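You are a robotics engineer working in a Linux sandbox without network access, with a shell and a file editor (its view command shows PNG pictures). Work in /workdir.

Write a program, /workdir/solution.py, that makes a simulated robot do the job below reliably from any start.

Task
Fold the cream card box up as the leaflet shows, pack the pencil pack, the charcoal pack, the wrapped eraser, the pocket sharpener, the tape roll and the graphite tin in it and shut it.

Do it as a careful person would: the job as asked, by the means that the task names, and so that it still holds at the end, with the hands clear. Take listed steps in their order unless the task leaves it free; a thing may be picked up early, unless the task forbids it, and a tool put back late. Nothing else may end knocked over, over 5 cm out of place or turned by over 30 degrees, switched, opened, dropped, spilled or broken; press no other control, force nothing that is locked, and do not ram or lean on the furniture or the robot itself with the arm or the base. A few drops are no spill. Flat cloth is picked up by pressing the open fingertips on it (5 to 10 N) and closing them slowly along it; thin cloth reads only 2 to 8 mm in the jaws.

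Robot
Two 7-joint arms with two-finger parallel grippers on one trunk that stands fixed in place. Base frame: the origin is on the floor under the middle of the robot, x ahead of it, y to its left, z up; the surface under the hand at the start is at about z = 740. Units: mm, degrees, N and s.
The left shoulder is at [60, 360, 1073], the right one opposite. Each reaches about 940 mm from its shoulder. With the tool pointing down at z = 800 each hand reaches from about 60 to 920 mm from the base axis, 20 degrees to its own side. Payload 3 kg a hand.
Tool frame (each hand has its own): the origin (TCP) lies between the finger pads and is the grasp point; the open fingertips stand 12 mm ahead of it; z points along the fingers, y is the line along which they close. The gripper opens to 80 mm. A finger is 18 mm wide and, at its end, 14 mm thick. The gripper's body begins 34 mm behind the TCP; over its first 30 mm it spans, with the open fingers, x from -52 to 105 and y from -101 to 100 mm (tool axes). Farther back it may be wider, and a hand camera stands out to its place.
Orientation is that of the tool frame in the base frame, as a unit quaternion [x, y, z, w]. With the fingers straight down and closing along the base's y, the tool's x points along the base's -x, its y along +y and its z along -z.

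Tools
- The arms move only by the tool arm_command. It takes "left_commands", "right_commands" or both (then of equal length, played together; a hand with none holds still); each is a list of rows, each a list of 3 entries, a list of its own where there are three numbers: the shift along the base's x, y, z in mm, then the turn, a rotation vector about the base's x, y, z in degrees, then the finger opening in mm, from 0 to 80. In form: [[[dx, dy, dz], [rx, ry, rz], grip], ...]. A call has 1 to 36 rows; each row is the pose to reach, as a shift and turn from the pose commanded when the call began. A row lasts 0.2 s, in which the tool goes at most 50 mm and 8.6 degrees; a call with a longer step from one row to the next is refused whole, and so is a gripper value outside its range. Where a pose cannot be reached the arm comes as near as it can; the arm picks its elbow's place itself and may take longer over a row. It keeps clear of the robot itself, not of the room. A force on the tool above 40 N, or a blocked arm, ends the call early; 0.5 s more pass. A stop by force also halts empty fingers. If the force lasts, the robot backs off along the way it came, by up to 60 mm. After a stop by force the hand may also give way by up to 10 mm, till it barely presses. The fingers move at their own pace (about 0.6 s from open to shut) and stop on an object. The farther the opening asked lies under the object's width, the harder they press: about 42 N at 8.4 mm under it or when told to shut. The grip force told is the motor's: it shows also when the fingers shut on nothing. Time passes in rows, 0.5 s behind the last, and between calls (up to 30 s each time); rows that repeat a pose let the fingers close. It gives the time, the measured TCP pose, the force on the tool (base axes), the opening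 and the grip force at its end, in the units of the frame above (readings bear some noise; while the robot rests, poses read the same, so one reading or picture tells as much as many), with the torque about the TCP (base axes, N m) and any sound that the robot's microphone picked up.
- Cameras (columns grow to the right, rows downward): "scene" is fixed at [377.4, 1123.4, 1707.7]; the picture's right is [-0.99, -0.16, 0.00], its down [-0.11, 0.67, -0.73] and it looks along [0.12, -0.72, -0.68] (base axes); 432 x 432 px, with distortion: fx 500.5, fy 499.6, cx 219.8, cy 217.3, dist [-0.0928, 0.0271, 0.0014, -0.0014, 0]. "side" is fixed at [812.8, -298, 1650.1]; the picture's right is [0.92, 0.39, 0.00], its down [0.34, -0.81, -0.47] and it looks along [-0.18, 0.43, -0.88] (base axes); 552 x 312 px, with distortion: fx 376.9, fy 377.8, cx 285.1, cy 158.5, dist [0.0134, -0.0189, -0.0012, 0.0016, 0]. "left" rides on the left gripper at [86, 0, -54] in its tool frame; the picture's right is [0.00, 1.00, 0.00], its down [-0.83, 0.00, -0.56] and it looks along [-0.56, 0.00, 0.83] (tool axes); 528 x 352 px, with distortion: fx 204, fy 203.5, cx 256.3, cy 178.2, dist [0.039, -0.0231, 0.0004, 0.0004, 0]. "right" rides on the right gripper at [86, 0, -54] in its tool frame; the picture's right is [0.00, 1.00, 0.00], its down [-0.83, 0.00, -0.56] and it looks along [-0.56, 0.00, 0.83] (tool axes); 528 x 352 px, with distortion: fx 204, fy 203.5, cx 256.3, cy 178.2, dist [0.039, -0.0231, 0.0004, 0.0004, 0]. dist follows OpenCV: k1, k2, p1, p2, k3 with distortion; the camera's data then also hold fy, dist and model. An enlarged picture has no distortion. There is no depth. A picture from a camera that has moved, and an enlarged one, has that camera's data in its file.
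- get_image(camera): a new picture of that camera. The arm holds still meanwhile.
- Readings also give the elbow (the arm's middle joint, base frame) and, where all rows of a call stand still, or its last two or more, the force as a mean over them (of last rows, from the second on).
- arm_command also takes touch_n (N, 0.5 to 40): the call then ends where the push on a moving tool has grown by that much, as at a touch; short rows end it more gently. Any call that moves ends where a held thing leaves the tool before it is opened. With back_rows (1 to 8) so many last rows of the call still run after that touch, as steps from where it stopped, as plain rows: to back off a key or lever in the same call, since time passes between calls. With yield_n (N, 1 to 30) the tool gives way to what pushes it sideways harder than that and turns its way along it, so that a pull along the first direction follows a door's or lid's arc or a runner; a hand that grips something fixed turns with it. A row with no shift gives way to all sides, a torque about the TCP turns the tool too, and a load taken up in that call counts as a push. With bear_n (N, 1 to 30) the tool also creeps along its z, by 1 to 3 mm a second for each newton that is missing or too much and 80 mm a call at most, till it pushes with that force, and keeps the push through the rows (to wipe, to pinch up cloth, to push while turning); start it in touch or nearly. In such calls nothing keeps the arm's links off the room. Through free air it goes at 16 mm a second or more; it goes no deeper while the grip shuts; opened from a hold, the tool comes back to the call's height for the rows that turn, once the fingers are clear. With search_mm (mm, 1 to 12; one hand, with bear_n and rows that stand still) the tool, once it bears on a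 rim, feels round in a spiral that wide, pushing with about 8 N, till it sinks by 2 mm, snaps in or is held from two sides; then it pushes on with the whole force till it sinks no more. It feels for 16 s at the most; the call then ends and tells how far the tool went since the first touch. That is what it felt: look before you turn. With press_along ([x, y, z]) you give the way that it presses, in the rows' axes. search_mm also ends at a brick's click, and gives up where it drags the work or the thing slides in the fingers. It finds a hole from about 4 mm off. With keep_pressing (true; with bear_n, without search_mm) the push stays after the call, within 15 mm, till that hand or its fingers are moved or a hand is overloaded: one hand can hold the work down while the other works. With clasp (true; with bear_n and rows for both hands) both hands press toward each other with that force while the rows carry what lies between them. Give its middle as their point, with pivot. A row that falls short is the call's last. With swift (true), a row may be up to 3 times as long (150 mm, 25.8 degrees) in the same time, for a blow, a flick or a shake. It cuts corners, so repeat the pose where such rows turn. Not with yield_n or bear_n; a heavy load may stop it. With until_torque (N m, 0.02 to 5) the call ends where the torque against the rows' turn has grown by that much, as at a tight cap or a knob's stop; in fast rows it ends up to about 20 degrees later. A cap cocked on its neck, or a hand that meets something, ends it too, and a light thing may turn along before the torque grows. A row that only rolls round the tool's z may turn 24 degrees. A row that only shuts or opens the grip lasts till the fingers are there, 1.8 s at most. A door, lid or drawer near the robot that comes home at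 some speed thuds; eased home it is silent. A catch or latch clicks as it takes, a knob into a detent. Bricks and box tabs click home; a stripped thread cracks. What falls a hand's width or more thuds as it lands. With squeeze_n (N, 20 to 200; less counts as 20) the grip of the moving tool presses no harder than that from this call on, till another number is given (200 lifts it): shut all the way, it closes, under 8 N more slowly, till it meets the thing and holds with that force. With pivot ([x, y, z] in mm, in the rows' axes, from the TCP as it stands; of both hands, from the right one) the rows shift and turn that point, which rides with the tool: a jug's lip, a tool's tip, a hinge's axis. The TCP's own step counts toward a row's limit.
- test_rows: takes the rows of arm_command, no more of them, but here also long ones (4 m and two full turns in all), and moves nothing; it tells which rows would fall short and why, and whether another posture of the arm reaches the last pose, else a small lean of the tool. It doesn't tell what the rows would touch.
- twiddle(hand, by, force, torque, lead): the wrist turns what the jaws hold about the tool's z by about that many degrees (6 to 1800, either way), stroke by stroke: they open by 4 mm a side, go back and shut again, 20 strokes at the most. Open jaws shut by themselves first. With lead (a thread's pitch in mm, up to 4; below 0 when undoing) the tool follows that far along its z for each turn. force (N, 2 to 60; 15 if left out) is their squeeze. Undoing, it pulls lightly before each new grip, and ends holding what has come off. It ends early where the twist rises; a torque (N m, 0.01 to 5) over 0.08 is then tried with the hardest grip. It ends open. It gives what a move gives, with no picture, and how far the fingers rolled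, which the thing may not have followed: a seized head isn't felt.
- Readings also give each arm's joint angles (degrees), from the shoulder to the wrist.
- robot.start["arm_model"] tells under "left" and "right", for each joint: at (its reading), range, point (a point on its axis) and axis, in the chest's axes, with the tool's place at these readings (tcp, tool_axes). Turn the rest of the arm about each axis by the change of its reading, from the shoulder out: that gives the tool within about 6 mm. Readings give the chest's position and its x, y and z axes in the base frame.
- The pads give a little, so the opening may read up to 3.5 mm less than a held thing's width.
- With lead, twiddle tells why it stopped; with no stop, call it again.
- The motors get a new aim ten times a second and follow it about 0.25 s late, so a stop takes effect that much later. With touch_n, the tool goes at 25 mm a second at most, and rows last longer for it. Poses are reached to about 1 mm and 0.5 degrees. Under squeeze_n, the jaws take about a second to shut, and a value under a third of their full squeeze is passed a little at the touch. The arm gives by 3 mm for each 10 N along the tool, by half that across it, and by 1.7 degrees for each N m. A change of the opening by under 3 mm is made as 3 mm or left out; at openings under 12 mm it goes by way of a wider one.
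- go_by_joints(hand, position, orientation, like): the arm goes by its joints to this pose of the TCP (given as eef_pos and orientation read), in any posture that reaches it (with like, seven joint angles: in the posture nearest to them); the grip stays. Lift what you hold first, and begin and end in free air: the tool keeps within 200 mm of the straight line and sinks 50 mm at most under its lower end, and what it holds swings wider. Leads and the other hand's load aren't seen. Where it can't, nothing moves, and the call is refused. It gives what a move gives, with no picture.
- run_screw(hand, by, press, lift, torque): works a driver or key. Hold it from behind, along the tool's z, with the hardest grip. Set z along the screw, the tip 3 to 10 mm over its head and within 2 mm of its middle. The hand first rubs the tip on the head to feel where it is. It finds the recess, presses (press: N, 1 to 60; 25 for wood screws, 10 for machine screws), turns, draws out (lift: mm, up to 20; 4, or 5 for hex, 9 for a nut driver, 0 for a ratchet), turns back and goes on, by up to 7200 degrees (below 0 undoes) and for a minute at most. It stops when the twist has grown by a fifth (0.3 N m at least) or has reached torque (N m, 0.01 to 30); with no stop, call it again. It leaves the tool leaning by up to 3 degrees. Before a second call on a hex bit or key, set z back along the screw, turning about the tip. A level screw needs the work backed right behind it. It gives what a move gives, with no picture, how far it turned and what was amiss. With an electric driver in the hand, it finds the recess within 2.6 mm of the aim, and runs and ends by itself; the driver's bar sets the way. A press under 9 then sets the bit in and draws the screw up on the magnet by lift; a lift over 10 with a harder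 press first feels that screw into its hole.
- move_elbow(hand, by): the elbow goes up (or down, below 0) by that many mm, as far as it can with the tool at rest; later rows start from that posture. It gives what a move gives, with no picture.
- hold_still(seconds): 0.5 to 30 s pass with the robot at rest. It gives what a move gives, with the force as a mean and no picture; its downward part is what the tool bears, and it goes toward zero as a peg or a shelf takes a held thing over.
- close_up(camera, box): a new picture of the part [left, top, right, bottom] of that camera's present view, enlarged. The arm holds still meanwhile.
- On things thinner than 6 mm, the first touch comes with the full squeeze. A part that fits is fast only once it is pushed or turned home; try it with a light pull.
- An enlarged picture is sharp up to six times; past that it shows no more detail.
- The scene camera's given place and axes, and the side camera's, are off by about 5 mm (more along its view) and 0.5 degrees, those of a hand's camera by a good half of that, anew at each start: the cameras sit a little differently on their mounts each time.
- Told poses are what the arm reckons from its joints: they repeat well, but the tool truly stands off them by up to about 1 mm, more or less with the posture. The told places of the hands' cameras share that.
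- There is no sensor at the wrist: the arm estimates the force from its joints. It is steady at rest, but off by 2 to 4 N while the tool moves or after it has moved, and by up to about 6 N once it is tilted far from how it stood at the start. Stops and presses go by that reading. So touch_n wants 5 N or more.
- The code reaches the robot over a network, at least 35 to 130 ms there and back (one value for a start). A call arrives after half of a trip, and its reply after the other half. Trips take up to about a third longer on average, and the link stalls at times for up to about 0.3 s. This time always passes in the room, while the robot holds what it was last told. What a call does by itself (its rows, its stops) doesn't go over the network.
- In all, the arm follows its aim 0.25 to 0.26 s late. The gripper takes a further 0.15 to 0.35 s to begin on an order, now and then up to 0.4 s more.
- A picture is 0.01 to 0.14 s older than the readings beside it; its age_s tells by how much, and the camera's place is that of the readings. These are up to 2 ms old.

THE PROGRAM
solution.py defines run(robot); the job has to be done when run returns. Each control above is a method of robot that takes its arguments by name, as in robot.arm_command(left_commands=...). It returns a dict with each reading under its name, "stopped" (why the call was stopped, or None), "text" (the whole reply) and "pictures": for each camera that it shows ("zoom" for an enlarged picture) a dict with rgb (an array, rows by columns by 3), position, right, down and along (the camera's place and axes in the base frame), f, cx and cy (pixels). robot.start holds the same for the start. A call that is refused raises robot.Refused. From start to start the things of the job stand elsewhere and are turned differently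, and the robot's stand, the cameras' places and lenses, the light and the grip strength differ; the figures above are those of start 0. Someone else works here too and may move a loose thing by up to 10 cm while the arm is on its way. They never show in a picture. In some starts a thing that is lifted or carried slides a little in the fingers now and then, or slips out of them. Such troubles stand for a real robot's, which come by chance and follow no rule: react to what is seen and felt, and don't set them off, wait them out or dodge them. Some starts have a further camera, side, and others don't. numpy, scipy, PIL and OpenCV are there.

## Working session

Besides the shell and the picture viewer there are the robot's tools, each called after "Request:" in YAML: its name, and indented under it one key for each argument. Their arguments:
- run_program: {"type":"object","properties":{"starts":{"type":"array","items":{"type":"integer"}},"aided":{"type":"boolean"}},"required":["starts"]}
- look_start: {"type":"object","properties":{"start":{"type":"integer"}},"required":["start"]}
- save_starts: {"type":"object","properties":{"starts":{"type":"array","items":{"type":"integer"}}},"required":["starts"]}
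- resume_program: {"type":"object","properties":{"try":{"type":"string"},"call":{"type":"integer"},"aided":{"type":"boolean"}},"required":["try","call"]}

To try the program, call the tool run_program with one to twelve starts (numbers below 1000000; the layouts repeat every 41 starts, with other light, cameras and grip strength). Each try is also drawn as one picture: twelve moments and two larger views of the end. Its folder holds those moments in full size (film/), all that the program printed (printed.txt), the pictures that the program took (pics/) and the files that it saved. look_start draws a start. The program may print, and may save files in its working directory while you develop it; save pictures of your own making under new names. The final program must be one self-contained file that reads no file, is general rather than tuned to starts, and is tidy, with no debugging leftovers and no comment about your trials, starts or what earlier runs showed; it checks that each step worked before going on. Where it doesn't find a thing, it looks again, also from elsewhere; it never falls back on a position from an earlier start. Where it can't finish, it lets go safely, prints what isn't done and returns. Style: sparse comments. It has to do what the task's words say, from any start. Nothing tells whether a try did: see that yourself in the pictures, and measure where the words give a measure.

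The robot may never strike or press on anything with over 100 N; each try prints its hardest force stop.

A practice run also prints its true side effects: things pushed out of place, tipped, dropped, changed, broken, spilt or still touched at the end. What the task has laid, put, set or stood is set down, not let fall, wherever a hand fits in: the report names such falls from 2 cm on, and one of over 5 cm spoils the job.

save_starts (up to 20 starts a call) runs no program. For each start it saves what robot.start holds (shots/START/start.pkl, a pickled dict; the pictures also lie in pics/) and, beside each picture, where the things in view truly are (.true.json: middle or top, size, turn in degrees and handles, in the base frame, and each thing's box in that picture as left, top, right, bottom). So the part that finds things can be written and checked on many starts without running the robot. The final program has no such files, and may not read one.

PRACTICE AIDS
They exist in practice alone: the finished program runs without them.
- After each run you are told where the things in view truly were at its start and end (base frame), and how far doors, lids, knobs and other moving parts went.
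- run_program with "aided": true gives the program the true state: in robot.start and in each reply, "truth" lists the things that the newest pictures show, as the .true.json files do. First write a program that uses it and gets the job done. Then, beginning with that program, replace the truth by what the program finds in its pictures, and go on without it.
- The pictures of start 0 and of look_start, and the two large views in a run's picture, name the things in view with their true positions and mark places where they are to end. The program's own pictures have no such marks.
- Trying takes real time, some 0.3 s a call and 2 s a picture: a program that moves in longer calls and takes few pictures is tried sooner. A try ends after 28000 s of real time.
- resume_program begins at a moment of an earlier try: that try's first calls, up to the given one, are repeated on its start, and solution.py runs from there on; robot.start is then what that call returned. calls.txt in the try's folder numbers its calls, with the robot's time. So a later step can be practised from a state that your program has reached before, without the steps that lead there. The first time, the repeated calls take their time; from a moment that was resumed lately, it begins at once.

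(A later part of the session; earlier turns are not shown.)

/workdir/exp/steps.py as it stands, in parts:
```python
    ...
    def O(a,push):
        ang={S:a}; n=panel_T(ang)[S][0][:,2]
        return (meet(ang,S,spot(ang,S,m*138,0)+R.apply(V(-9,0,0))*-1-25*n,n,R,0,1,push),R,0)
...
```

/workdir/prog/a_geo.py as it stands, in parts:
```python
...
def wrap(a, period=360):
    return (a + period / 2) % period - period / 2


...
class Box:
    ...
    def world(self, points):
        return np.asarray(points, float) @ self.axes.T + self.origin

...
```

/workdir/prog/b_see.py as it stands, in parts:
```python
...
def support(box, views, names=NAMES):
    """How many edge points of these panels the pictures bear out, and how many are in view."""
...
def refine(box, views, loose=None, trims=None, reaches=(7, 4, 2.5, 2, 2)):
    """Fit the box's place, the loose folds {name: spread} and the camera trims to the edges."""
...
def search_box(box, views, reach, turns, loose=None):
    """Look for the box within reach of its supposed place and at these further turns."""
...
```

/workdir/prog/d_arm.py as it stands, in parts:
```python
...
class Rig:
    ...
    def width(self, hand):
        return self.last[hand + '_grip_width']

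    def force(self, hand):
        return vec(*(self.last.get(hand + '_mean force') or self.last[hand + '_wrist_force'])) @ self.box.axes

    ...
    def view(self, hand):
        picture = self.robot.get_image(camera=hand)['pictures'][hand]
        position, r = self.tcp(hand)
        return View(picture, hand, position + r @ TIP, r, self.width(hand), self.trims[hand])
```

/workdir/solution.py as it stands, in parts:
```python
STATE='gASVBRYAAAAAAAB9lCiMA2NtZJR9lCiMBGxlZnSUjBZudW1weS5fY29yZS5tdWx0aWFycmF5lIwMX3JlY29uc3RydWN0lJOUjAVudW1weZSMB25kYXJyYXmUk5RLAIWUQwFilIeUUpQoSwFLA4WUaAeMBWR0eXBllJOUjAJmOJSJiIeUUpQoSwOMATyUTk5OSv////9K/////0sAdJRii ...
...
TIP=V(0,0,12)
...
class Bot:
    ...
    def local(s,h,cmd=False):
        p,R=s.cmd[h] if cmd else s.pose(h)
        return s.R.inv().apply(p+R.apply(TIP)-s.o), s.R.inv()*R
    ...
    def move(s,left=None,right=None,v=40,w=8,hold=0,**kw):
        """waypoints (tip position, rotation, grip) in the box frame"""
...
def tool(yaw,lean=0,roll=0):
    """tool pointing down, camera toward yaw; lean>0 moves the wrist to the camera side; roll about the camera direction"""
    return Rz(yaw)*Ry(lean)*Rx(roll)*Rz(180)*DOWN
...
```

```bash
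cd /workdir && cat exp/lib.py exp/kin.py; cat exp/e1.py exp/e2.py exp/e3.py exp/e4.py exp/e5.py exp/e6.py; cat mk.py off.py topv.py
```

```text
import numpy as np, cv2, pickle, base64, json
from scipy.spatial.transform import Rotation as Rot, Slerp
np.set_printoptions(precision=1,suppress=True,linewidth=200)
DOWN=Rot.from_quat([0,1,0,0])
def Rz(a): return Rot.from_euler('z',a,degrees=True)
def Ry(a): return Rot.from_euler('y',a,degrees=True)
def Rx(a): return Rot.from_euler('x',a,degrees=True)
def V(*a): return np.array(a,float)
sin=lambda a: np.sin(np.radians(a)); cos=lambda a: np.cos(np.radians(a))
TIP=V(0,0,12)
LOG=open('log.txt','w')
REP=open('replies.txt','w')
def log(*a): print(*a,file=LOG,flush=True)
SHORT={'right side':'Rs','left side':'Ls','right front ear':'RF','left front ear':'LF','right back ear':'RB','left back ear':'LB','front wall':'fw','wall top':'wt','inner wall':'iw','back wall':'bw','lid':'lid','left lid wing':'Lw','right lid wing':'Rw','lid flap':'flap'}
class Bot:
    def __init__(s,robot):
        s.r=robot; s.last=robot.start; s.cmd={}; s.grip={}; s.T={}; s.strict=True; s.n=0; s.now={}
        s.o=V(0,0,740); s.R=Rz(0)
        s.note(s.last)
        for h in ('left','right'):
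            s.sync(h); s.grip[h]=float(np.clip(round(s.last[h+'_grip_width']),0,80))
            if s.grip[h]<4: s.grip[h]=0.0
        s.mem={}; s.states={}
        if STATE: s.__dict__.update(pickle.loads(base64.b64decode(STATE)))
    def save(s):
        s.states[s.n]=pickle.dumps({k:getattr(s,k) for k in ('cmd','grip','n','o','R','mem','T')})
        pickle.dump(s.states,open('states.pkl','wb'))
    def pose(s,h): return np.array(s.last[h+'_eef_pos']),Rot.from_quat(s.last[h+'_orientation'])
    def sync(s,h): s.cmd[h]=s.pose(h)
    def note(s,r):
        if 'left_eef_pos' in r: s.last=r
        print(json.dumps({'n':getattr(s,'n',0),**{k:v for k,v in r.items() if k not in('pictures','arm_model')}},default=str),file=REP,flush=True)
        s.now={}
        for t in (r.get('truth') or []):
            s.T[t['name']]=t
            if 'now' in t: s.now[SHORT[t['name'][15:]]]=t['now']
        return r
    def frame(s):
        t=s.T['cream card box']; s.o=V(t['centre'][0],t['centre'][1],740); s.R=Rz(t['yaw'])
    def W(s,p,R): return s.o+s.R.apply(p)-(s.R*R).apply(TIP), s.R*R
    def local(s,h,cmd=False):
        p,R=s.cmd[h] if cmd else s.pose(h)
        return s.R.inv().apply(p+R.apply(TIP)-s.o), s.R.inv()*R
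    def F(s,h): return s.R.inv().apply(s.last.get(h+'_mean force') or s.last[h+'_wrist_force'])
    def st(s,tag=''):
        t=s.T['cream card box']; c=s.R.inv().apply(V(*t['centre'])-s.o)
        log(f"{s.n:3d} {tag:10s} L{s.local('left')[0]}{s.F('left')} R{s.local('right')[0]}{s.F('right')} box{c}{t['yaw']-s.R.as_euler('zyx',degrees=True)[0]:.0f}/{t['tilt']}",' '.join(f'{k}={v:.1f}' for k,v in s.now.items() if abs(v)>0.15))
    def err(s,h): return np.round((s.local(h)[1]*s.local(h,True)[1].inv()).as_rotvec(degrees=True),1)
    def q(s): log('     q',*[str(np.round(s.last[h+k]).astype(int).tolist()) for h in ('left','right') for k in ('_joint angles','_elbow')])
    def pic(s,c,box=None):
        s.n+=1
        r=s.note(s.r.get_image(camera=c) if box is None else s.r.close_up(camera=c,box=box)); s.save(); return r
    def joints(s,h,p,R,like=None):
        kw={} if like is None else {'like':list(like)}; s.n+=1
        r=s.note(s.r.go_by_joints(hand=h,position=[float(x) for x in p],orientation=R.as_quat().tolist(),**kw)); s.sync(h)
        if r['stopped']: log('STOP',r['stopped'])
        s.save()
        return r
    def move(s,left=None,right=None,v=40,w=8,hold=0,**kw):
        """waypoints (tip position, rotation, grip) in the box frame"""
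        paths={h:(p if isinstance(p,list) else [p]) for h,p in (('left',left),('right',right)) if p is not None}
        N=max(len(p) for p in paths.values()); rows={h:[] for h in paths}
        cur={h:(*s.local(h,True),s.grip[h]) for h in paths}
        for i in range(N):
            nxt={}
            for h,p in paths.items():
                q=p[min(i,len(p)-1)]; nxt[h]=(V(*q[0]) if q[0] is not None else cur[h][0],q[1] if len(q)>1 and q[1] is not None else cur[h][1],q[2] if len(q)>2 else cur[h][2])
            n=int(max(1,*[np.ceil(max(np.linalg.norm(nxt[h][0]-cur[h][0])/v,np.degrees((nxt[h][1]*cur[h][1].inv()).magnitude())/w)-1e-6) for h in paths]))
            for h in paths:
                rv=(nxt[h][1]*cur[h][1].inv()).as_rotvec()
                for k in range(1,n+1):
                    rows[h].append((*s.W(cur[h][0]+(nxt[h][0]-cur[h][0])*k/n,Rot.from_rotvec(rv*k/n)*cur[h][1]),nxt[h][2]))
            cur=nxt
        for h in rows: rows[h]+= [rows[h][-1]]*hold
        M=len(next(iter(rows.values())))
        for i in range(0,M,36):
            a={}
            for h in rows:
                p0,R0=s.cmd[h]
                a[h+'_commands']=[[(p-p0).tolist(),(R*R0.inv()).as_rotvec(degrees=True).tolist(),float(g)] for p,R,g in rows[h][i:i+36]]
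            s.n+=1; r=s.note(s.r.arm_command(**a,**kw))
            for h in rows:
                e=rows[h][i:i+36][-1]; s.cmd[h]=e[:2]; s.grip[h]=e[2]
            extra=[l for l in r['text'].split('\n') if not l.startswith(('time_s','left_','right_','chest','left joints','right joints','stops so far'))]
            if extra: log('   >>',' | '.join(extra)[:400])
            if r['stopped'] or 'out of reach' in r['text']:
                for h in (('left','right') if r['stopped'] else rows): s.sync(h)
                s.save()
                if s.strict and not kw.get('touch_n'): s.st('halt'); s.q(); s.pic('scene'); raise SystemError('halt')
                break
            s.save()
        return r
def tool(yaw,lean=0,roll=0):
    """tool pointing down, camera toward yaw; lean>0 moves the wrist to the camera side; roll about the camera direction"""
    return Rz(yaw)*Ry(lean)*Rx(roll)*Rz(180)*DOWN
def test(b,**poses):
    a={}
    for h,ps in poses.items():
        p0,R0=b.cmd[h]; a[h+'_commands']=[]
        for q in ps:
            p,R=b.W(V(*q[0]),q[1]); a[h+'_commands'].append([(p-p0).tolist(),(R*R0.inv()).as_rotvec(degrees=True).tolist(),q[2]])
    return b.r.test_rows(**a)
def zoom(b,c,P,half,show=False):
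    """close-up round a point of the box frame"""
    if c in ('left','right'):
        p,R=b.pose(c); q=R.inv().apply(b.o+b.R.apply(P)-p)-V(86,0,-54)
        d=q@V(-.56,0,.83); u=256.3+204*q[1]/d; v=178.2+204*(q@V(-.83,0,-.56))/d; k=204*half/d
    return b.pic(c,[int(max(0,u-k)),int(max(0,v-k*2/3)),int(min(528,u+k)),int(min(352,v+k*2/3))])
AM={"left": {"at": [16.12, 11.33, 3.41, 112.77, -0.84, 55.89, 19.96], "range": [[-164.0, 164.0], [-99.0, 99.0], [-164.0, 164.0], [6.0, 174.0], [-164.0, 164.0], [-33.0, 179.0], [-209.0, 119.0]], "point": [[60.0, 360.0, 0.0], [60.0, 360.0, 0.0], [119.7, 342.8, 309.8], [195.9, 315.6, 293.7], [538.7, 192.6, 146.8], [538.7, 192.6, 146.8], [621.5, 162.6, 39.9]], "axis": [[0.0, 0.0, -1.0], [0.2777, 0.9607, 0.0], [-0.1888, 0.0546, -0.9805], [0.3332, 0.9428, -0.0117], [-0.7787, 0.2822, 0.5603], [0.341, 0.9401, 0.0004], [-0.0006, -0.0002, 1.0]], "slides": [False, False, False, False, False, False, False], "tcp": [621.6, 162.6, -60.1], "tool_axes": [[-1.0, -0.0004, -0.0006], [-0.0004, 1.0, 0.0002], [0.0006, 0.0002, -1.0]]}, "right": {"at": [7.65, -17.67, 6.57, 151.02, 2.72, 46.66, 12.0], "range": [[-164.0, 164.0], [-99.0, 99.0], [-164.0, 164.0], [6.0, 174.0], [-164.0, 164.0], [-33.0, 179.0], [-209.0, 119.0]], "point": [[60.0, -360.0, 0.0], [60.0, -360.0, 0.0], [-35.0, -372.8, 301.1], [41.1, -353.0, 326.0], [368.4, -279.3, 121.8], [368.4, -279.3, 121.8], [454.3, -261.0, 14.7]], "axis": [[0.0, 0.0, 1.0], [-0.1331, 0.9911, 0.0], [-0.3008, -0.0404, 0.9528], [-0.2402, 0.9701, -0.0347], [0.7102, 0.1513, -0.6875], [-0.2086, 0.978, -0.0003], [-0.0015, -0.0006, -1.0]], "slides": [False, False, False, False, False, False, False], "tcp": [454.2, -261.0, -85.3], "tool_axes": [[-1.0, -0.0007, 0.0015], [-0.0007, 1.0, -0.0006], [-0.0015, -0.0006, -1.0]]}}
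class Arm:
    def __init__(s,h):
        m=AM[h]; s.sign=1 if h=='left' else -1
        s.pt=np.array(m['point']+[m['tcp']])+[0,0,1073]; s.ax=np.array(m['axis']); s.at=np.array(m['at'])
        s.ax/=np.linalg.norm(s.ax,axis=1)[:,None]
        s.K=np.array([np.cross(np.eye(3),a) for a in s.ax]); s.K2=s.K@s.K; s.tool=np.array(m['tool_axes']).T
        s.lo,s.hi=np.array(m['range']).T; s.lo[3]=30; s.lo[5]=0
    def fk(s,q):
        t=np.radians(q-s.at)[:,None,None]; r=np.eye(3)+np.sin(t)*s.K+(1-np.cos(t))*s.K2
        R=np.eye(3); P=[s.pt[0]]; A=[]
        for i in range(7):
            A.append(R@s.ax[i]); R=R@r[i]; P.append(P[-1]+R@(s.pt[i+1]-s.pt[i]))
        return np.array(P),np.array(A),R@s.tool
    def follow(s,q,p,R,free=np.ones(7),n=60):
        q=np.array(q,float); R=R.as_matrix()
        for i in range(n):
            P,A,M=s.fk(q); e=np.r_[p-P[7],300*Rot.from_matrix(R@M.T).as_rotvec()]; d=np.linalg.norm(e)
            if d<2: return q
            J=np.c_[np.cross(A,P[7]-P[:7]),300*A].T*free
            q+=np.degrees(J.T@np.linalg.solve(J@J.T+100*np.eye(6),e*min(1,70/d)))
    def seed(s,p,R,q3):
        q=V(np.degrees(np.arctan2(s.sign*p[1]-360,p[0]-60))-q3*.6,35,q3,110,0,40,0)
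        q[6]=-s.sign*0; M=s.fk(q)[2]; z=Rot.from_matrix(M.T@R.as_matrix()).as_rotvec(degrees=True)[2]
        q[6]=z*np.sign(s.fk(q)[1][6]@M[:,2])
        q=s.follow(q,p,R,V(1,1,0,1,1,1,1))
        if q is not None: q[6]=(q[6]+225)%360-225
        return q
    def room(s,q): return np.minimum(q-s.lo,s.hi-q).min()
    def links(s,q):
        P,A,M=s.fk(q); n=-s.sign*A[5]; f=A[4]*np.sign(A[4]@(P[4]-P[3])); z=M[:,2]; w=P[5]; u=np.linspace(0,1,6)[:,None]
        C=[(w-n*10,w+n*80,50),(w+n*85,w+n*60-f*190,38),(w-f*200,w-f*390,62),(P[6]-z*150,P[6]-z*20,72),(w,P[6]-z*107,48)]
        return np.vstack([np.c_[a+(b-a)*u,np.full(6,r)] for a,b,r in C])
ARM={h:Arm(h) for h in AM}
def gap(a,b): return (np.linalg.norm(a[:,None,:3]-b[None,:,:3],axis=2)-a[:,None,3]-b[None,:,3]).min()
def postures(b,h,paths,q3s=(0,15,30,45)):
    """for each path and elbow: (room, path index, first joints, link spheres on the way)"""
    out=[]; A=ARM[h]
    for k,path in enumerate(paths):
        W=[b.W(V(*p[0]),p[1]) for p in path]
        for q3 in q3s:
            Q=[A.seed(*W[0],q3)]
            for w in W[1:]:
                if Q[-1] is not None: Q.append(A.follow(Q[-1],*w))
            if Q[-1] is None: continue
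            out.append((min(A.room(q) for q in Q),k,Q[0],np.vstack([A.links(q) for q in Q])))
    return out
def stage(b,**paths):
    """choose the best of the paths for each hand and go to its first pose"""
    C={h:postures(b,h,p) for h,p in paths.items()}
    for h in ARM:
        if h not in C: q=np.array(b.last[h+'_joint angles']); C[h]=[(99,None,q,ARM[h].links(q))]
    sc=lambda l,r: min(l[0],15)+min(r[0],15)+.5*min(gap(l[3],r[3]),60)-.03*(abs(l[2][2]-15)+abs(r[2][2]-15))+3*min(0,l[0]-4,r[0]-4)
    l,r=max(((l,r) for l in C['left'] for r in C['right']),key=lambda x:sc(*x))
    log('     stage room',round(l[0]),round(r[0]),'gap',round(gap(l[3],r[3])),l[1],r[1],l[2].round(),r[2].round())
    pick={'left':l,'right':r}
    now={h:ARM[h].links(np.array(b.last[h+'_joint angles'])) for h in ARM}
    order=sorted(paths,key=lambda h:-gap(ARM[h].links(pick[h][2]),now['left' if h=='right' else 'right']))
    for h in order:
        q=paths[h][pick[h][1]][0]; b.joints(h,*b.W(V(*q[0]),q[1]),pick[h][2])
    b.move(**{h:paths[h][pick[h][1]][0] for h in paths})
    return {h:pick[h][1] for h in paths}
def flip(path): return [(p[0],p[1]*Rz(180),*p[2:]) for p in path]
def both(path): return [path,flip(path)]
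def up(q,z=110): return (V(*q[0])+V(0,0,z),*q[1:])
def run(robot):
    b=Bot(robot)
    b.joints('right',V(520,-130,1000),DOWN)
    r=robot.arm_command(right_commands=[[[0,0,0],[0,0,0],30]]*4)
    def look(cam,target,up):
        al=(target-cam)/np.linalg.norm(target-cam); rt=np.cross(al,up); rt/=np.linalg.norm(rt); dn=np.cross(al,rt)
        C=np.array([rt,dn,al]).T; Ct=np.array([[0,1,0],[-.8279,0,-.5608],[-.5608,0,.8279]]).T
        R=Rot.from_matrix(C@Ct.T); return cam-R.apply([86,0,-54]),R
    p,R=look(V(520,200,1000),V(520,-130,1000),V(0,0,-1))
    r=b.joints('left',p,R); print(r['stopped'],r['left_eef_pos'],r['left_joint angles'])
    robot.close_up(camera='left',box=[256-120,178-40,256+120,178+120])
    robot.close_up(camera='left',box=[256-45,178-15,256+45,178+45])
    r=b.joints('right',V(520,-130,1000),Rz(90)*DOWN); print(r['stopped'],r['right_eef_pos'],r['right_orientation'],r['right_grip_width'])
    robot.close_up(camera='left',box=[256-120,178-40,256+120,178+120])
    robot.close_up(camera='left',box=[256-45,178-15,256+45,178+45])
def run(robot):
    b=Bot(robot); b.frame()
    b.move(left=((-125,0,150),Ry(-3)*tool(270),80),right=((55,0,150),tool(0,10),60))
    b.pic('left')
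    b.move(left=((-115,0,14),),right=((55,0,15),))
    b.move(right=((55,0,-9),),v=3,hold=3); b.st('hold')
    def P(x,z,t):
        R=Ry(-t)*tool(270); return (V(x,0,z)+Ry(-t).apply([40,0,0]),R,80)
    pre=6
    b.move(left=[P(-156,15,3),P(-154,0.3,3),P(-151,0.3,3)],v=5,hold=1)
    b.move(left=P(-148.5+pre,0.5,3),v=2,hold=1); b.st('pre')
    b.move(left=[P(-101.5-(47-pre)*cos(a),0.5+(47-pre)*sin(a),3) for a in (3,6,9,12,16,20,25,30,35,40)],v=3); b.st('40')
    b.move(left=P(-152,22,3),v=5); b.st('rel')
    b.move(left=[P(-160,70,3),((-175,0,70),tool(180),0),((-175,0,30),)],hold=2); b.st('rel')
    b.move(right=[((55,0,15),),((20,0,15),tool(0,10),60)],v=10); b.move(right=((20,0,-8),),v=3,hold=2)
    def P(x,z,t=20):
        R=tool(180,t); return (V(x,0,z)+R.apply([9,0,0]),R,0)
    def touch(a,z,t=20):
        lo,hi=-175,-101.5-(z-1.3)/np.tan(np.radians(a))
        for i in range(12):
            m=(lo+hi)/2
            if dist(hand_parts(*P(m,z,t))['f+'],box_parts({'Ls':a})['Ls'])>0: lo=m
            else: hi=m
        return lo
    Z=lambda a: max(7,min(47*sin(a)-10,32))
    b.move(left=[P(-165,20),P(-160,7)],v=6,hold=2); b.st()
    cur=b.now['Ls']
    for a in (45,60,75,90,90,100,110,120,130,140):
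        b.move(left=[P(touch(x,Z(x))+1.5,Z(x)) for x in np.linspace(cur,a,6)],v=4,hold=2); b.st('a%d'%a)
        if b.now['Ls']<a-20: return
        if a in(90,120): b.move(left=(None,),hold=25); b.st(' +5s')
        cur=max(15,a-35)
        b.move(left=[P(touch(x,Z(x))-1,Z(x)) for x in np.linspace(a,cur,5)],v=6,hold=2); b.st('  rel')
    b.move(left=(None,),hold=35); b.st('  rel')
    b.pic('left'); b.pic('right'); b.pic('scene')
def run(robot):
    b=Bot(robot)
    def P(x,z,t=20):
        R=tool(180,t); return (V(x,0,z)+R.apply([9,0,0]),R,0)
    def touch(a,z,t=20):
        lo,hi=-175,-101.5-(z-1.3)/np.tan(np.radians(a))
        for i in range(12):
            m=(lo+hi)/2
            if dist(hand_parts(*P(m,z,t))['f+'],box_parts({'Ls':a})['Ls'])>0: lo=m
            else: hi=m
        return lo
    Z=lambda a: max(7,min(47*sin(a)-10,32))
    cur=92
    for a,hold in ((92,0),(105,0),(118,0),(128,0),(128,30),(128,0)):
        b.move(left=[P(touch(x,Z(x))+1.5,Z(x)) for x in np.linspace(cur,a,5)],v=8,hold=1+hold); b.st('a%d'%a)
        b.move(left=[P(touch(x,Z(x))-1,Z(x)) for x in np.linspace(a,30,6)],v=8,hold=2); b.st('  rel')
        cur=b.now['Ls']
    for i in range(3): b.move(left=(None,),hold=35); b.st('  rel')
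def run(robot):
    b=Bot(robot); b.frame()
    b.move(left=((0,0,150),tool(270),80))
    b.pic('left')
    b.move(left=((0,0,15),)); 
    for z in (-1,-4,-8):
        b.move(left=((0,0,z),),v=3,hold=2); b.st('press%d'%z)
        b.move(left=((-40,0,z),),v=8,hold=2); b.st(' x')
        b.move(left=((-40,-30,z),),v=8,hold=2); b.st(' y')
        b.move(left=((-40,-30,z),tool(285)),w=3,hold=2); b.st(' rot')
        b.move(left=((0,0,z),tool(270)),v=8,w=3,hold=2); b.st(' back')
        b.move(left=((0,0,15),),v=8,hold=2); b.st(' up')
    b.move(left=((0,0,200),)); b.pic('left')
def run(robot):
    b=Bot(robot); b.frame()
    side(b,-1); b.frame()
    side(b,1); b.frame()
    b.pic('left'); b.pic('right'); b.pic('scene'); b.st('end')
def run(robot):
    b=Bot(robot); b.frame()
    ear(b,1,-1); b.frame()
    front(b)
    b.move(left=((0,120,200),tool(90),80),right=((0,-120,200),tool(270),80)); b.pic('left'); b.pic('right'); b.pic('scene'); b.st('end')
"""mk.py exp [try call]: build solution.py from exp/lib.py, exp/model.py and exp/<exp>.py"""
import sys,pickle,base64,glob
st=''
if len(sys.argv)>2:
    d=glob.glob(f'runs/{sys.argv[2]}*')[0]
    st=base64.b64encode(pickle.load(open(d+'/states.pkl','rb'))[int(sys.argv[3])]).decode()
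open('solution.py','w').write(f'STATE={st!r}\n'+''.join(open(f'exp/{n}.py').read() for n in ['lib','model','kin']+sys.argv[1].split(',')))
"""offline import of the experiment library"""
import sys
STATE=''
for n in ['lib','model','kin','steps']:
    exec(open(f'/workdir/exp/{n}.py').read().replace("open('log.txt','w')","sys.stdout").replace("open('replies.txt','w')","None"))
class Fake(Bot):
    def __init__(s,x,y,yaw): s.o=V(x,y,740); s.R=Rz(yaw)
BOX={'Rs':90,'Ls':90,'RF':90,'LF':90,'RB':88,'LB':88,'fw':90,'wt':81,'iw':99}
import numpy as np,pickle,cv2
def project(c,P):
    d=np.asarray(P,float)-c['position']; z=d@np.array(c['along']); x=d@np.array(c['right'])/z; y=d@np.array(c['down'])/z
    if 'dist' in c:
        k1,k2,p1,p2,k3=c['dist']; r=x*x+y*y; k=1+r*(k1+r*(k2+r*k3))
        x,y=x*k+2*p1*x*y+p2*(r+2*x*x),y*k+p1*(r+2*y*y)+2*p2*x*y
        x=np.where(r>2.6,1e3,x)
    return np.stack([np.where(z>1,c['f']*x+c['cx'],-9),c.get('fy',c['f'])*y+c['cy']],-1)
def top(c,x0,x1,y0,y1,s,z=740):
    X,Y=np.meshgrid(np.arange(x1,x0,-s),np.arange(y1,y0,-s),indexing='ij')
    uv=project(c,np.stack([X,Y,X*0+z],-1)).astype(np.float32)
    return cv2.remap(c['rgb'],uv[...,0],uv[...,1],cv2.INTER_LINEAR)
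if __name__=='__main__':
    T=[]
    for s in range(40):
        c=pickle.load(open(f'shots/{s}/start.pkl','rb'))['pictures']['scene']
        im=top(c,200,1100,-500,900,5)[...,::-1].copy()
        for x in (400,600,800,1000):
            for y in (-300,0,300,600): cv2.drawMarker(im,((900-y)//5,(1100-x)//5),(0,0,255),cv2.MARKER_CROSS,5)
        cv2.putText(im,str(s),(3,14),0,.5,(0,255,255),1); T.append(im)
    cv2.imwrite('/tmp/m.png',np.vstack([np.hstack(T[i:i+7]+[T[0]*0]*(7-len(T[i:i+7]))) for i in range(0,40,7)]))
```

```bash
cd /workdir && python3 - <<'E'
import json,pickle
st=pickle.load(open('shots/0/start.pkl','rb'))
for k,v in st.items():
    if k=='pictures':
        for c,p in v.items(): print(c,{a:(b.shape if hasattr(b,'shape') else b) for a,b in p.items()})
    elif k=='text': print(k,v[:300])
    else: print(k,str(v)[:300])
T=json.load(open('shots/0/pics/000_scene.true.json'))
for t in T['things']: print(t)
print({k:v for k,v in T.items() if k!='things'})
E
ls runs/ | tail -5; ls runs/$(ls runs | tail -1)
```

```text
stopped None
text time_s: 0.0
left_eef_pos: [594.3, 305.1, 979.1]
left_orientation: [0.0, 1.0, 0.0, 0.0]
left_wrist_force: [0.0, 0.0, 0.0]
left_torque: [0.0, 0.0, 0.0]
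left_grip_width: 80.0
left_grasp_force: 0.1
left_joint angles: [5.0, 4.7, 0.9, 127.2, -0.1, 48.1, 6.0]
left_elbow: [168.0, 348.9, 1381.1]
right_eef_po
time_s 0.0
left_eef_pos [594.3, 305.1, 979.1]
left_orientation [0.0, 1.0, 0.0, 0.0]
left_wrist_force [0.0, 0.0, 0.0]
left_torque [0.0, 0.0, 0.0]
left_grip_width 80.0
left_grasp_force 0.1
left_joint angles [5.0, 4.7, 0.9, 127.2, -0.1, 48.1, 6.0]
left_elbow [168.0, 348.9, 1381.1]
right_eef_pos [498.2, -169.5, 1013.9]
right_orientation [-0.001, 1.0, 0.0, 0.0]
right_wrist_force [0.0, 0.0, 0.0]
right_torque [0.0, 0.0, 0.0]
right_grip_width 80.0
right_grasp_force 0.0
right_joint angles [17.2, -7.9, 6.3, 136.7, 1.1, 51.1, 22.6]
right_elbow [94.0, -339.9, 1397.0]
chest position [0.1, -0.1, 1073.1]
chest axes [[1.0, 0.0, 0.0], [0.0, 1.0, 0.0], [0.0, 0.0, 1.0]]
scene {'position': (3,), 'right': (3,), 'down': (3,), 'along': (3,), 'f': 500.5, 'cx': 219.8, 'cy': 217.3, 'fy': 499.6, 'dist': (5,), 'model': 'radial', 'age_s': 0.066, 'rgb': (432, 432, 3)}
right {'position': (3,), 'right': (3,), 'down': (3,), 'along': (3,), 'f': 204.0, 'cx': 256.3, 'cy': 178.2, 'fy': 203.5, 'dist': (5,), 'model': 'radial', 'age_s': 0.05, 'rgb': (352, 528, 3)}
left {'position': (3,), 'right': (3,), 'down': (3,), 'along': (3,), 'f': 204.0, 'cx': 256.3, 'cy': 178.2, 'fy': 203.5, 'dist': (5,), 'model': 'radial', 'age_s': 0.032, 'rgb': (352, 528, 3)}
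side {'position': (3,), 'right': (3,), 'down': (3,), 'along': (3,), 'f': 376.9, 'cx': 285.1, 'cy': 158.5, 'fy': 377.8, 'dist': (5,), 'model': 'radial', 'age_s': 0.086, 'rgb': (312, 552, 3)}
arm_model {'left': {'at': [4.98, 4.71, 0.92, 127.16, -0.11, 48.14, 5.96], 'range': [[-164.0, 164.0], [-99.0, 99.0], [-164.0, 164.0], [6.0, 174.0], [-164.0, 164.0], [-33.0, 179.0], [-209.0, 119.0]], 'point': [[60.0, 360.0, 0.0], [60.0, 360.0, 0.0], [85.9, 357.7, 314.9], [167.7, 349.3, 308.2], [506.8, 314.0, 11
{'name': 'cream card box', 'centre': [589.0, 243.0, 741.0], 'size': [203.0, 153.0, 3.0], 'yaw': 46.0, 'tilt': 0, 'foot_top_z': [740.0, 743.0], 'box': [146, 221, 242, 288]}
{'name': 'pencil pack', 'centre': [607.0, -140.0, 753.0], 'size': [135.0, 28.0, 17.0], 'yaw': -106.0, 'tilt': 0, 'foot_top_z': [745.0, 762.0], 'box': [199, 154, 225, 177]}
{'name': 'cream card box inside', 'top': [588.0, 245.0, 743.0], 'size': [176.0, 116.0], 'yaw': 46.0}
{'name': 'charcoal pack', 'centre': [550.0, -114.0, 753.0], 'size': [100.0, 26.0, 17.0], 'yaw': -106.0, 'tilt': 0, 'foot_top_z': [745.0, 762.0], 'box': [219, 157, 239, 175]}
{'name': 'wrapped eraser', 'centre': [502.0, -61.0, 753.0], 'size': [46.0, 24.0, 16.0], 'yaw': -106.0, 'tilt': 0, 'foot_top_z': [745.0, 761.0], 'box': [235, 174, 248, 188]}
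{'name': 'pocket sharpener', 'centre': [476.0, -153.0, 755.0], 'size': [40.0, 28.0, 20.0], 'yaw': -106.0, 'tilt': 0, 'foot_top_z': [745.0, 765.0], 'box': [247, 157, 260, 170]}
{'name': 'tape roll', 'centre': [441.0, -43.0, 754.0], 'size': [46.0, 44.0, 18.0], 'yaw': -106.0, 'tilt': 0, 'foot_top_z': [745.0, 763.0], 'box': [253, 179, 269, 194]}
{'name': 'graphite tin', 'centre': [414.0, -136.0, 754.0], 'size': [40.0, 40.0, 19.0], 'yaw': -106.0, 'tilt': 0, 'foot_top_z': [745.0, 764.0], 'box': [266, 162, 279, 175]}
{'name': 'cream card box back wall', 'centre': [517.0, 313.0, 741.0], 'moves': 'turns', 'axis': [0.69, 0.72, 0.0], 'pivot': [534.0, 296.0, 741.0], 'now': -0.0, 'shut_open': [90.0, 0.0], 'box': [179, 252, 254, 301]}
{'name': 'cream card box right side', 'centre': [676.0, 334.0, 741.0], 'moves': 'turns', 'axis': [0.72, -0.69, 0.0], 'pivot': [659.0, 317.0, 741.0], 'now': 0.0, 'shut_open': [90.0, 0.0], 'box': [131, 253, 178, 297]}
{'name': 'cream card box right back ear', 'centre': [603.0, 403.0, 741.0], 'handles': [[586.0, 413.0, 741.0]], 'moves': 'turns', 'axis': [0.69, 0.72, 0.0], 'pivot': [623.0, 385.0, 741.0], 'now': 0.0, 'shut_open': [90.0, 0.0], 'box': [163, 288, 190, 309]}
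{'name': 'goods tray', 'centre': [516.0, -115.0, 746.0], 'size': [230.0, 280.0, 12.0], 'yaw': -106.0, 'tilt': 0, 'foot_top_z': [740.0, 752.0], 'box': [191, 147, 293, 206]}
{'name': 'cream card box front wall', 'centre': [662.0, 174.0, 741.0], 'moves': 'turns', 'axis': [-0.69, -0.72, 0.0], 'pivot': [645.0, 191.0, 741.0], 'now': -0.0, 'shut_open': [90.0, 0.0], 'box': [137, 211, 208, 252]}
{'name': 'cream card box right front ear', 'centre': [750.0, 264.0, 741.0], 'handles': [[763.0, 245.0, 741.0]], 'moves': 'turns', 'axis': [-0.69, -0.72, 0.0], 'pivot': [729.0, 284.0, 741.0], 'now': -0.0, 'shut_open': [90.0, 0.0], 'box': [125, 241, 146, 261]}
{'name': 'cream card box lid', 'centre': [448.0, 378.0, 741.0], 'moves': 'turns', 'axis': [0.69, 0.72, 0.0], 'pivot': [500.0, 329.0, 741.0], 'now': 0.0, 'shut_open': [90.0, 0.0], 'box': [191, 263, 291, 339]}
{'name': 'cream card box wall top', 'centre': [681.0, 156.0, 741.0], 'moves': 'turns', 'axis': [-0.69, -0.72, 0.0], 'pivot': [679.0, 158.0, 741.0], 'now': -0.0, 'shut_open': [90.0, 0.0], 'box': [137, 211, 197, 241]}
{'time_s': 0.0}
053_start2
054_start2
055_start2
056_start2
057_start2
calls.txt
film
film.png
log.txt
pics
printed.txt
replies.txt
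solution.py
states.pkl
```

View /workdir/start0/pics/000_scene.png

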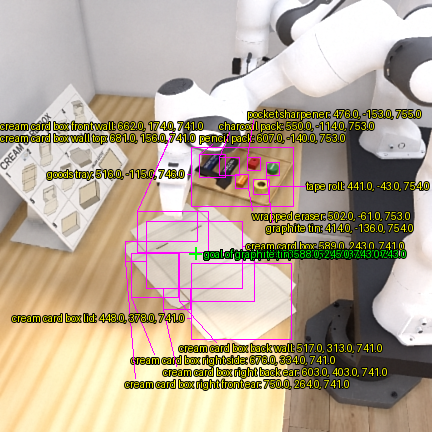

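```bash
cd /workdir && python3 topv.py && python3 - <<'E'
import json,glob
for s in range(40):
    T={}
    for f in glob.glob(f'shots/{s}/pics/*.true.json'):
        for t in json.load(open(f))['things']: T[t['name']]=t
    b=T['cream card box']; tr=T.get('goods tray',{}); 
    others=[(n,t.get('centre'),t.get('size'),t.get('yaw')) for n,t in T.items() if not n.startswith('cream') and n not in('pencil pack','charcoal pack','wrapped eraser','pocket sharpener','tape roll','graphite tin','goods tray')]
    print(s,b['centre'][:2],b['yaw'],'tray',tr.get('centre'),tr.get('yaw'),others)
E
```

```text
0 [589.0, 243.0] 46.0 tray [516.0, -115.0, 746.0] -106.0 []
1 [604.0, 263.0] 32.0 tray [586.0, -180.0, 746.0] 124.0 []
2 [540.0, 159.0] -94.0 tray [551.0, -161.0, 746.0] 105.0 []
3 [580.0, 240.0] -54.0 tray [607.0, -150.0, 746.0] 161.0 []
4 [466.0, 93.0] -84.0 tray [480.0, -272.0, 746.0] -104.0 []
5 [485.0, 79.0] -68.0 tray [520.0, -263.0, 746.0] -104.0 []
6 [527.0, 214.0] -111.0 tray None None []
7 [572.0, 200.0] -91.0 tray [582.0, -273.0, 746.0] -86.0 []
8 [538.0, 152.0] -113.0 tray [552.0, -380.0, 746.0] 56.0 []
9 [472.0, 158.0] -81.0 tray [578.0, -216.0, 746.0] -178.0 []
10 [423.0, 220.0] 16.0 tray [561.0, -229.0, 746.0] 10.0 [('box leaflet', [894.0, 239.0, 873.0], [420.0, 193.0, 265.0], -86.0)]
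11 [648.0, 203.0] -13.0 tray [629.0, -171.0, 746.0] -155.0 []
12 [418.0, 202.0] -110.0 tray None None []
13 [551.0, 152.0] -81.0 tray [662.0, -209.0, 746.0] 167.0 []
14 [429.0, 121.0] 18.0 tray [610.0, -163.0, 746.0] 103.0 []
15 [536.0, 203.0] -27.0 tray None None []
16 [649.0, 295.0] -163.0 tray [527.0, -179.0, 746.0] 8.0 []
17 [578.0, 221.0] -43.0 tray None None []
18 [536.0, 234.0] -98.0 tray [545.0, -152.0, 746.0] -133.0 []
19 [444.0, 122.0] -31.0 tray [498.0, -279.0, 746.0] -78.0 []
20 [601.0, 137.0] -3.0 tray [659.0, -231.0, 746.0] 26.0 []
21 [568.0, 88.0] -85.0 tray [538.0, -319.0, 746.0] -1.0 []
22 [636.0, 48.0] 0.0 tray [562.0, -326.0, 746.0] 178.0 []
23 [592.0, 189.0] 0.0 tray [528.0, -214.0, 746.0] -153.0 []
24 [650.0, 244.0] -4.0 tray [595.0, -114.0, 746.0] -103.0 []
25 [605.0, 115.0] 45.0 tray None None []
26 [475.0, 154.0] -90.0 tray None None []
27 [635.0, 130.0] 22.0 tray None None []
28 [556.0, 38.0] -94.0 tray [460.0, -338.0, 746.0] -146.0 []
29 [544.0, 139.0] -90.0 tray [486.0, -254.0, 746.0] -179.0 []
30 [476.0, 35.0] -111.0 tray [522.0, -360.0, 746.0] 99.0 []
31 [587.0, 102.0] -80.0 tray [535.0, -257.0, 746.0] -100.0 []
32 [501.0, 239.0] -117.0 tray [589.0, -150.0, 746.0] -73.0 []
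33 [554.0, 275.0] -1.0 tray [562.0, -90.0, 746.0] 93.0 []
34 [479.0, -44.0] 16.0 tray None None []
35 [546.0, 207.0] -102.0 tray [649.0, -135.0, 746.0] -72.0 []
36 [512.0, 149.0] -102.0 tray [523.0, -182.0, 746.0] 157.0 []
37 [513.0, 277.0] -74.0 tray [426.0, -181.0, 746.0] 46.0 []
38 [514.0, 250.0] -142.0 tray [592.0, -190.0, 746.0] -176.0 []
39 [479.0, 95.0] -60.0 tray [522.0, -342.0, 746.0] 139.0 []
```

View /tmp/m.png

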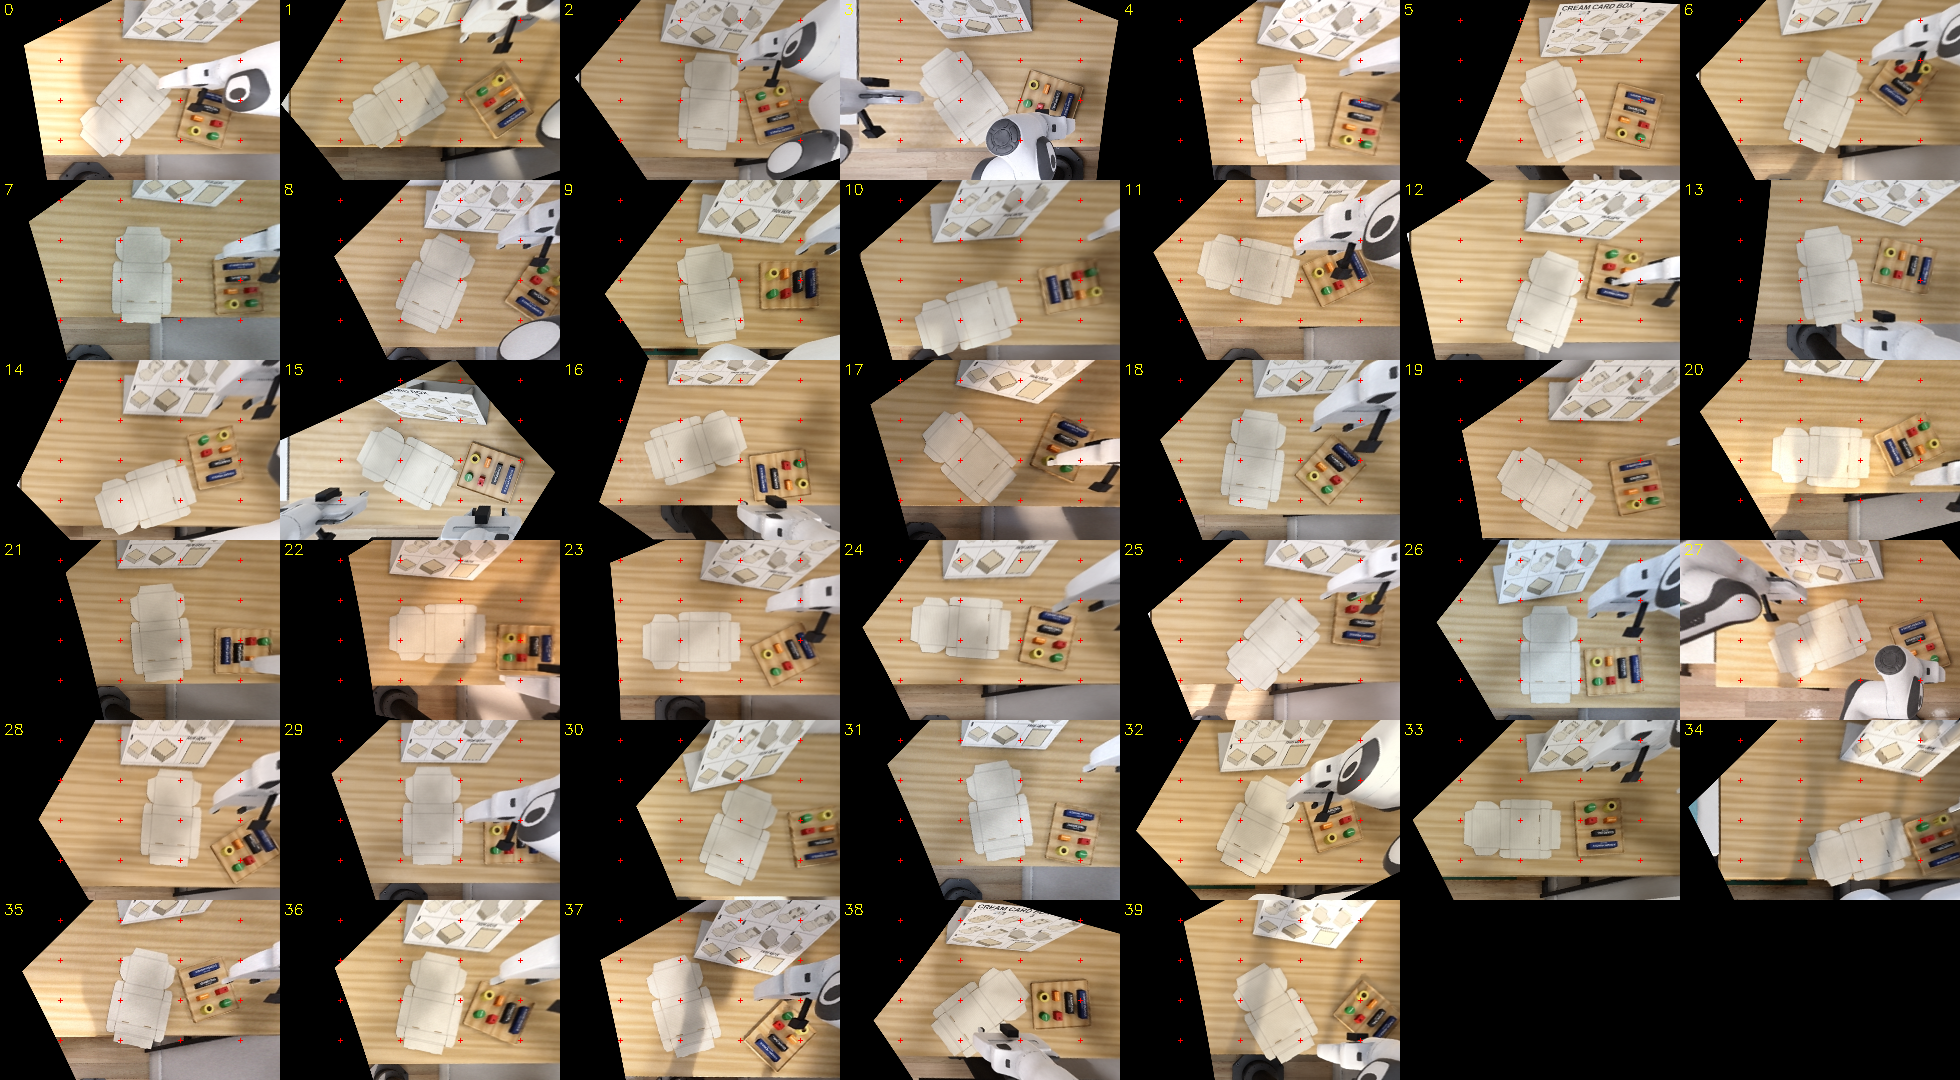

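```bash
cd /workdir && python3 - <<'E'
import json,glob,pickle,numpy as np
Z=[];L=[];R=[];C=[];O=[]
for s in range(40):
    T=json.load(open(f'shots/{s}/pics/000_scene.true.json'))['things'][0]
    st=pickle.load(open(f'shots/{s}/start.pkl','rb'))
    Z.append(T['foot_top_z']);L.append(st['left_eef_pos']);R.append(st['right_eef_pos']);C.append(st['chest position']);O.append(st['left_orientation']+st['right_orientation'])
for a in (Z,L,R,C,O): a=np.array(a);print(a.min(0),a.max(0))
E
cat runs/057*/calls.txt | head -8; tail -3 runs/057*/calls.txt; ls runs/048*/pics | head -40; cat runs/057*/printed.txt | head
```

```text
[740. 743.] [740. 743.]
[406.2 -58.3 974.6] [ 674.1  305.1 1082.3]
[ 377.  -486.8  974.2] [ 617.  -147.2 1078.5]
[-2.0000e-01 -2.0000e-01  1.0728e+03] [3.0000e-01 2.0000e-01 1.0733e+03]
[-0.002  1.    -0.001 -0.001 -0.002  1.    -0.001 -0.001] [0.    1.    0.001 0.001 0.002 1.    0.001 0.001]
1 3.5 s arm_command
2 3.6 s get_image
3 5.4 s arm_command
4 7.4 s arm_command
5 8.8 s arm_command
6 10.0 s arm_command
7 11.8 s arm_command
8 13.8 s arm_command
342 684.3 s hold_still
343 684.4 s get_image
344 684.5 s get_image
203_right.json
203_right.png
204_scene.json
204_scene.png
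215_right.json
215_right.png
225_right.json
225_right.png
237_right.json
237_right.png
247_right.json
247_right.png
258_right.json
258_right.png
269_right.json
269_right.png
271_right.json
271_right.png
```

```bash
cd /workdir && cat > dev.py <<'E'


# ================================================================ development harness
import pickle, base64, json, time, zlib, traceback
np.set_printoptions(precision=1, suppress=True, linewidth=220)
LOG = open('log.txt', 'w')
REP = open('replies.txt', 'w')
SHORT = {'right side': 'Rs', 'left side': 'Ls', 'right front ear': 'RF', 'left front ear': 'LF', 'right back ear': 'RB',
         'left back ear': 'LB', 'front wall': 'fw', 'wall top': 'wt', 'inner wall': 'iw', 'back wall': 'bw', 'lid': 'lid',
         'left lid wing': 'Lw', 'right lid wing': 'Rw', 'lid flap': 'flap', 'left wing': 'Lw', 'right wing': 'Rw', 'flap': 'flap',
         'left tab': 'Lt', 'right tab': 'Rt'}
DEV = dict(n=0, T={}, fresh=[], views=[], states={}, t=0, job=None, t0=time.time())


def log(*a):
    print(f"{DEV['n']:3d} {DEV['t']:5.0f}", *a, file=LOG, flush=True)


def note(r):
    print(json.dumps({'n': DEV['n'], **{k: v for k, v in r.items() if k not in ('pictures', 'arm_model')}}, default=str), file=REP, flush=True)
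    DEV['t'] = r.get('time_s', DEV['t'])
    DEV['fresh'] = r.get('truth') or []
    DEV['T'].update({t['name']: t for t in DEV['fresh']})


class Proxy:
    def __init__(self, robot):
        self._r, self.start, self.Refused = robot, dict(robot.start), robot.Refused
        note(robot.start)

    def __getattr__(self, name):
        def call(**k):
            r = getattr(self._r, name)(**k)
            DEV['n'] += 1
            note(r)
            extra = [l for l in r['text'].split('\n') if l and not l.startswith(('time_s', 'left_', 'right_', 'chest', 'left joints', 'right joints', 'stops so far'))]
            if extra and name != 'get_image':
                log('   >>', name, ' | '.join(extra)[:300])
            DEV['picture'] = r.get('pictures')
            return r
        return call


def truth():
    job, t = DEV['job'], DEV['T'].get('cream card box')
    if not t:
        return ''
    c = job.box.local(vec(*t['centre']))
    return (f"box{c[:2]}{wrap(t['yaw'] - job.box.place[2]):.1f}/{t['tilt']} "
            + ' '.join(f"{SHORT[x['name'][15:]]}={x['now']:.1f}" for x in DEV['fresh'] if abs(x.get('now', 0)) > .3))


def st(tag=''):
    j = DEV['job']
    log(f"{tag:9s} L{j.tip('left')}{j.force('left')}{j.width('left'):.0f} R{j.tip('right')}{j.force('right')}{j.width('right'):.0f}", truth())


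def belief():
    b = DEV['job'].box
    return f"{b.place} " + ' '.join(f'{SHORT[k]}={v:.0f}' for k, v in b.folds.items() if abs(v) > .3)


_view = Rig.view


def _dev_view(self, hand):
    v = _view(self, hand)
    position, r = self.tcp(hand)
    p = dict(DEV['picture'][hand])
    p['rgb'] = cv2.imencode('.png', p['rgb'])[1].tobytes() if KEEP else None
    DEV['views'].append(dict(n=DEV['n'], picture=p, hand=hand, tip=position + r @ TIP, rotation=r, opening=self.width(hand),
                             trim=self.trims[hand].copy(), place=self.box.place, folds=dict(self.box.folds), truth=dict(DEV['T']),
                             tcp={h: self.tcp(h) for h in HANDS}))
    return v


Rig.view = _dev_view


def checkpoint(job, index):
    DEV['states'][DEV['n']] = zlib.compress(pickle.dumps((index, DEV['n'], DEV['T'], {k: freeze(v) for k, v in job.__dict__.items() if k != 'robot'})))
    pickle.dump(DEV['states'], open('states.pkl', 'wb'))
    pickle.dump(DEV['views'], open('views.pkl', 'wb'))


def freeze(v):
    if type(v).__module__ == Box.__module__ and hasattr(v, '__dict__'):
        return ('OBJ', type(v).__name__, freeze(v.__dict__))
    if type(v) is dict:
        return {k: freeze(x) for k, x in v.items() if k not in ('pictures', 'arm_model')}
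    if type(v) is list:
        return [freeze(x) for x in v]
    return v


def thaw(v):
    if type(v) is tuple and len(v) == 3 and isinstance(v[0], str) and v[0] == 'OBJ':
        o = object.__new__(globals()[v[1]])
        o.__dict__.update(thaw(v[2]))
        return o
    if type(v) is dict:
        return {k: thaw(x) for k, x in v.items()}
    if type(v) is list:
        return [thaw(x) for x in v]
    return v


def run(robot):
    robot, first = Proxy(robot), 0
    if STATE:
        first, DEV['n'], DEV['T'], state = pickle.loads(zlib.decompress(base64.b64decode(STATE)))
        job = object.__new__(Job)
        job.__dict__.update(thaw(state), robot=robot)
    else:
        job = Job(robot)
    DEV['job'] = job
    try:
        for index, (what, step) in enumerate(job.steps()):
            if index < first or index >= LAST:
                continue
            checkpoint(job, index)
            log('=====', index, what, f"(real {time.time() - DEV['t0']:.0f} cpu {time.process_time():.0f})")
            job.persist(step)
        checkpoint(job, index + 1)
        log('===== END', belief(), '|', truth(), f"(real {time.time() - DEV['t0']:.0f})")
    except Trouble as trouble:
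        log('GAVE UP', trouble)
        print('not done:', what, trouble)
    except Exception:
        log(traceback.format_exc())
        print('CRASH', traceback.format_exc()[-300:])
    pickle.dump(DEV['views'], open('views.pkl', 'wb'))
E
cat > build.py <<'E'
"""build.py final | dev [last=N] [run=061_start3 call=57] [keep=1]"""
import sys,glob,pickle,base64,re
a=dict(x.split('=') for x in sys.argv[2:])
src=''.join(open(f).read() for f in sorted(glob.glob('/workdir/prog/[a-z]_*.py'))).rstrip()+'\n'
if sys.argv[1]=='final':
    src=''.join(l for l in src.splitlines(True) if not l.rstrip().endswith('#D'))
else:
    st=''
    if 'run' in a:
        d=glob.glob(f"/workdir/runs/{a['run']}*")[0]; S=pickle.load(open(d+'/states.pkl','rb'))
        st=base64.b64encode(S[int(a['call'])]).decode()
    src+=f"\n\nSTATE={st!r}\nLAST={a.get('last',99)}\nKEEP={a.get('keep',0)}\n"+open('/workdir/dev.py').read()
open('/workdir/solution.py','w').write(src)
compile(src,'solution.py','exec'); print(len(src.splitlines()),'lines')
E
cat > prog/e_job.py <<'E'
# ---------------------------------------------------------------- the job

class Job(Rig):
    def from_base(self, point, rotation, opening=80):
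        return self.box.local(point), self.box.axes.T @ rotation, opening

    def views(self, poses):
        self.move(poses, speed=45, wait=1)
        return [self.view(hand) for hand in poses]

    def survey(self):
        views = []
        for lean in (0, -30):
            views += self.views({hand: self.from_base((560, y, 1070), tool(180, lean))
                                 for hand, y in zip(HANDS, (280, -170))})
        self.box = search_box(self.box.at((550, 120, 0)), views, 264, np.arange(-180, 180, 5.))
        log('found', belief(), support(self.box, views), truth())  #D
        x, y, _ = self.box.world((0, 50, 0))
        for yaw, lean in ((35, -35), (-70, -10)):
            views += self.views({hand: self.from_base((min(x, 600), y + 170 * k, 940), tool(180 + k * yaw, lean))
                                 for hand, k in zip(HANDS, (1, -1))})
        self.box = refine(self.box, views, trims=self.trims)
        log('calibrated', belief(), support(self.box, views), truth(), self.trims)  #D

    def steps(self):
        return [('look round', self.survey)]

    def persist(self, step):
        step()
E
python3 build.py dev
```

```text
769 lines
```

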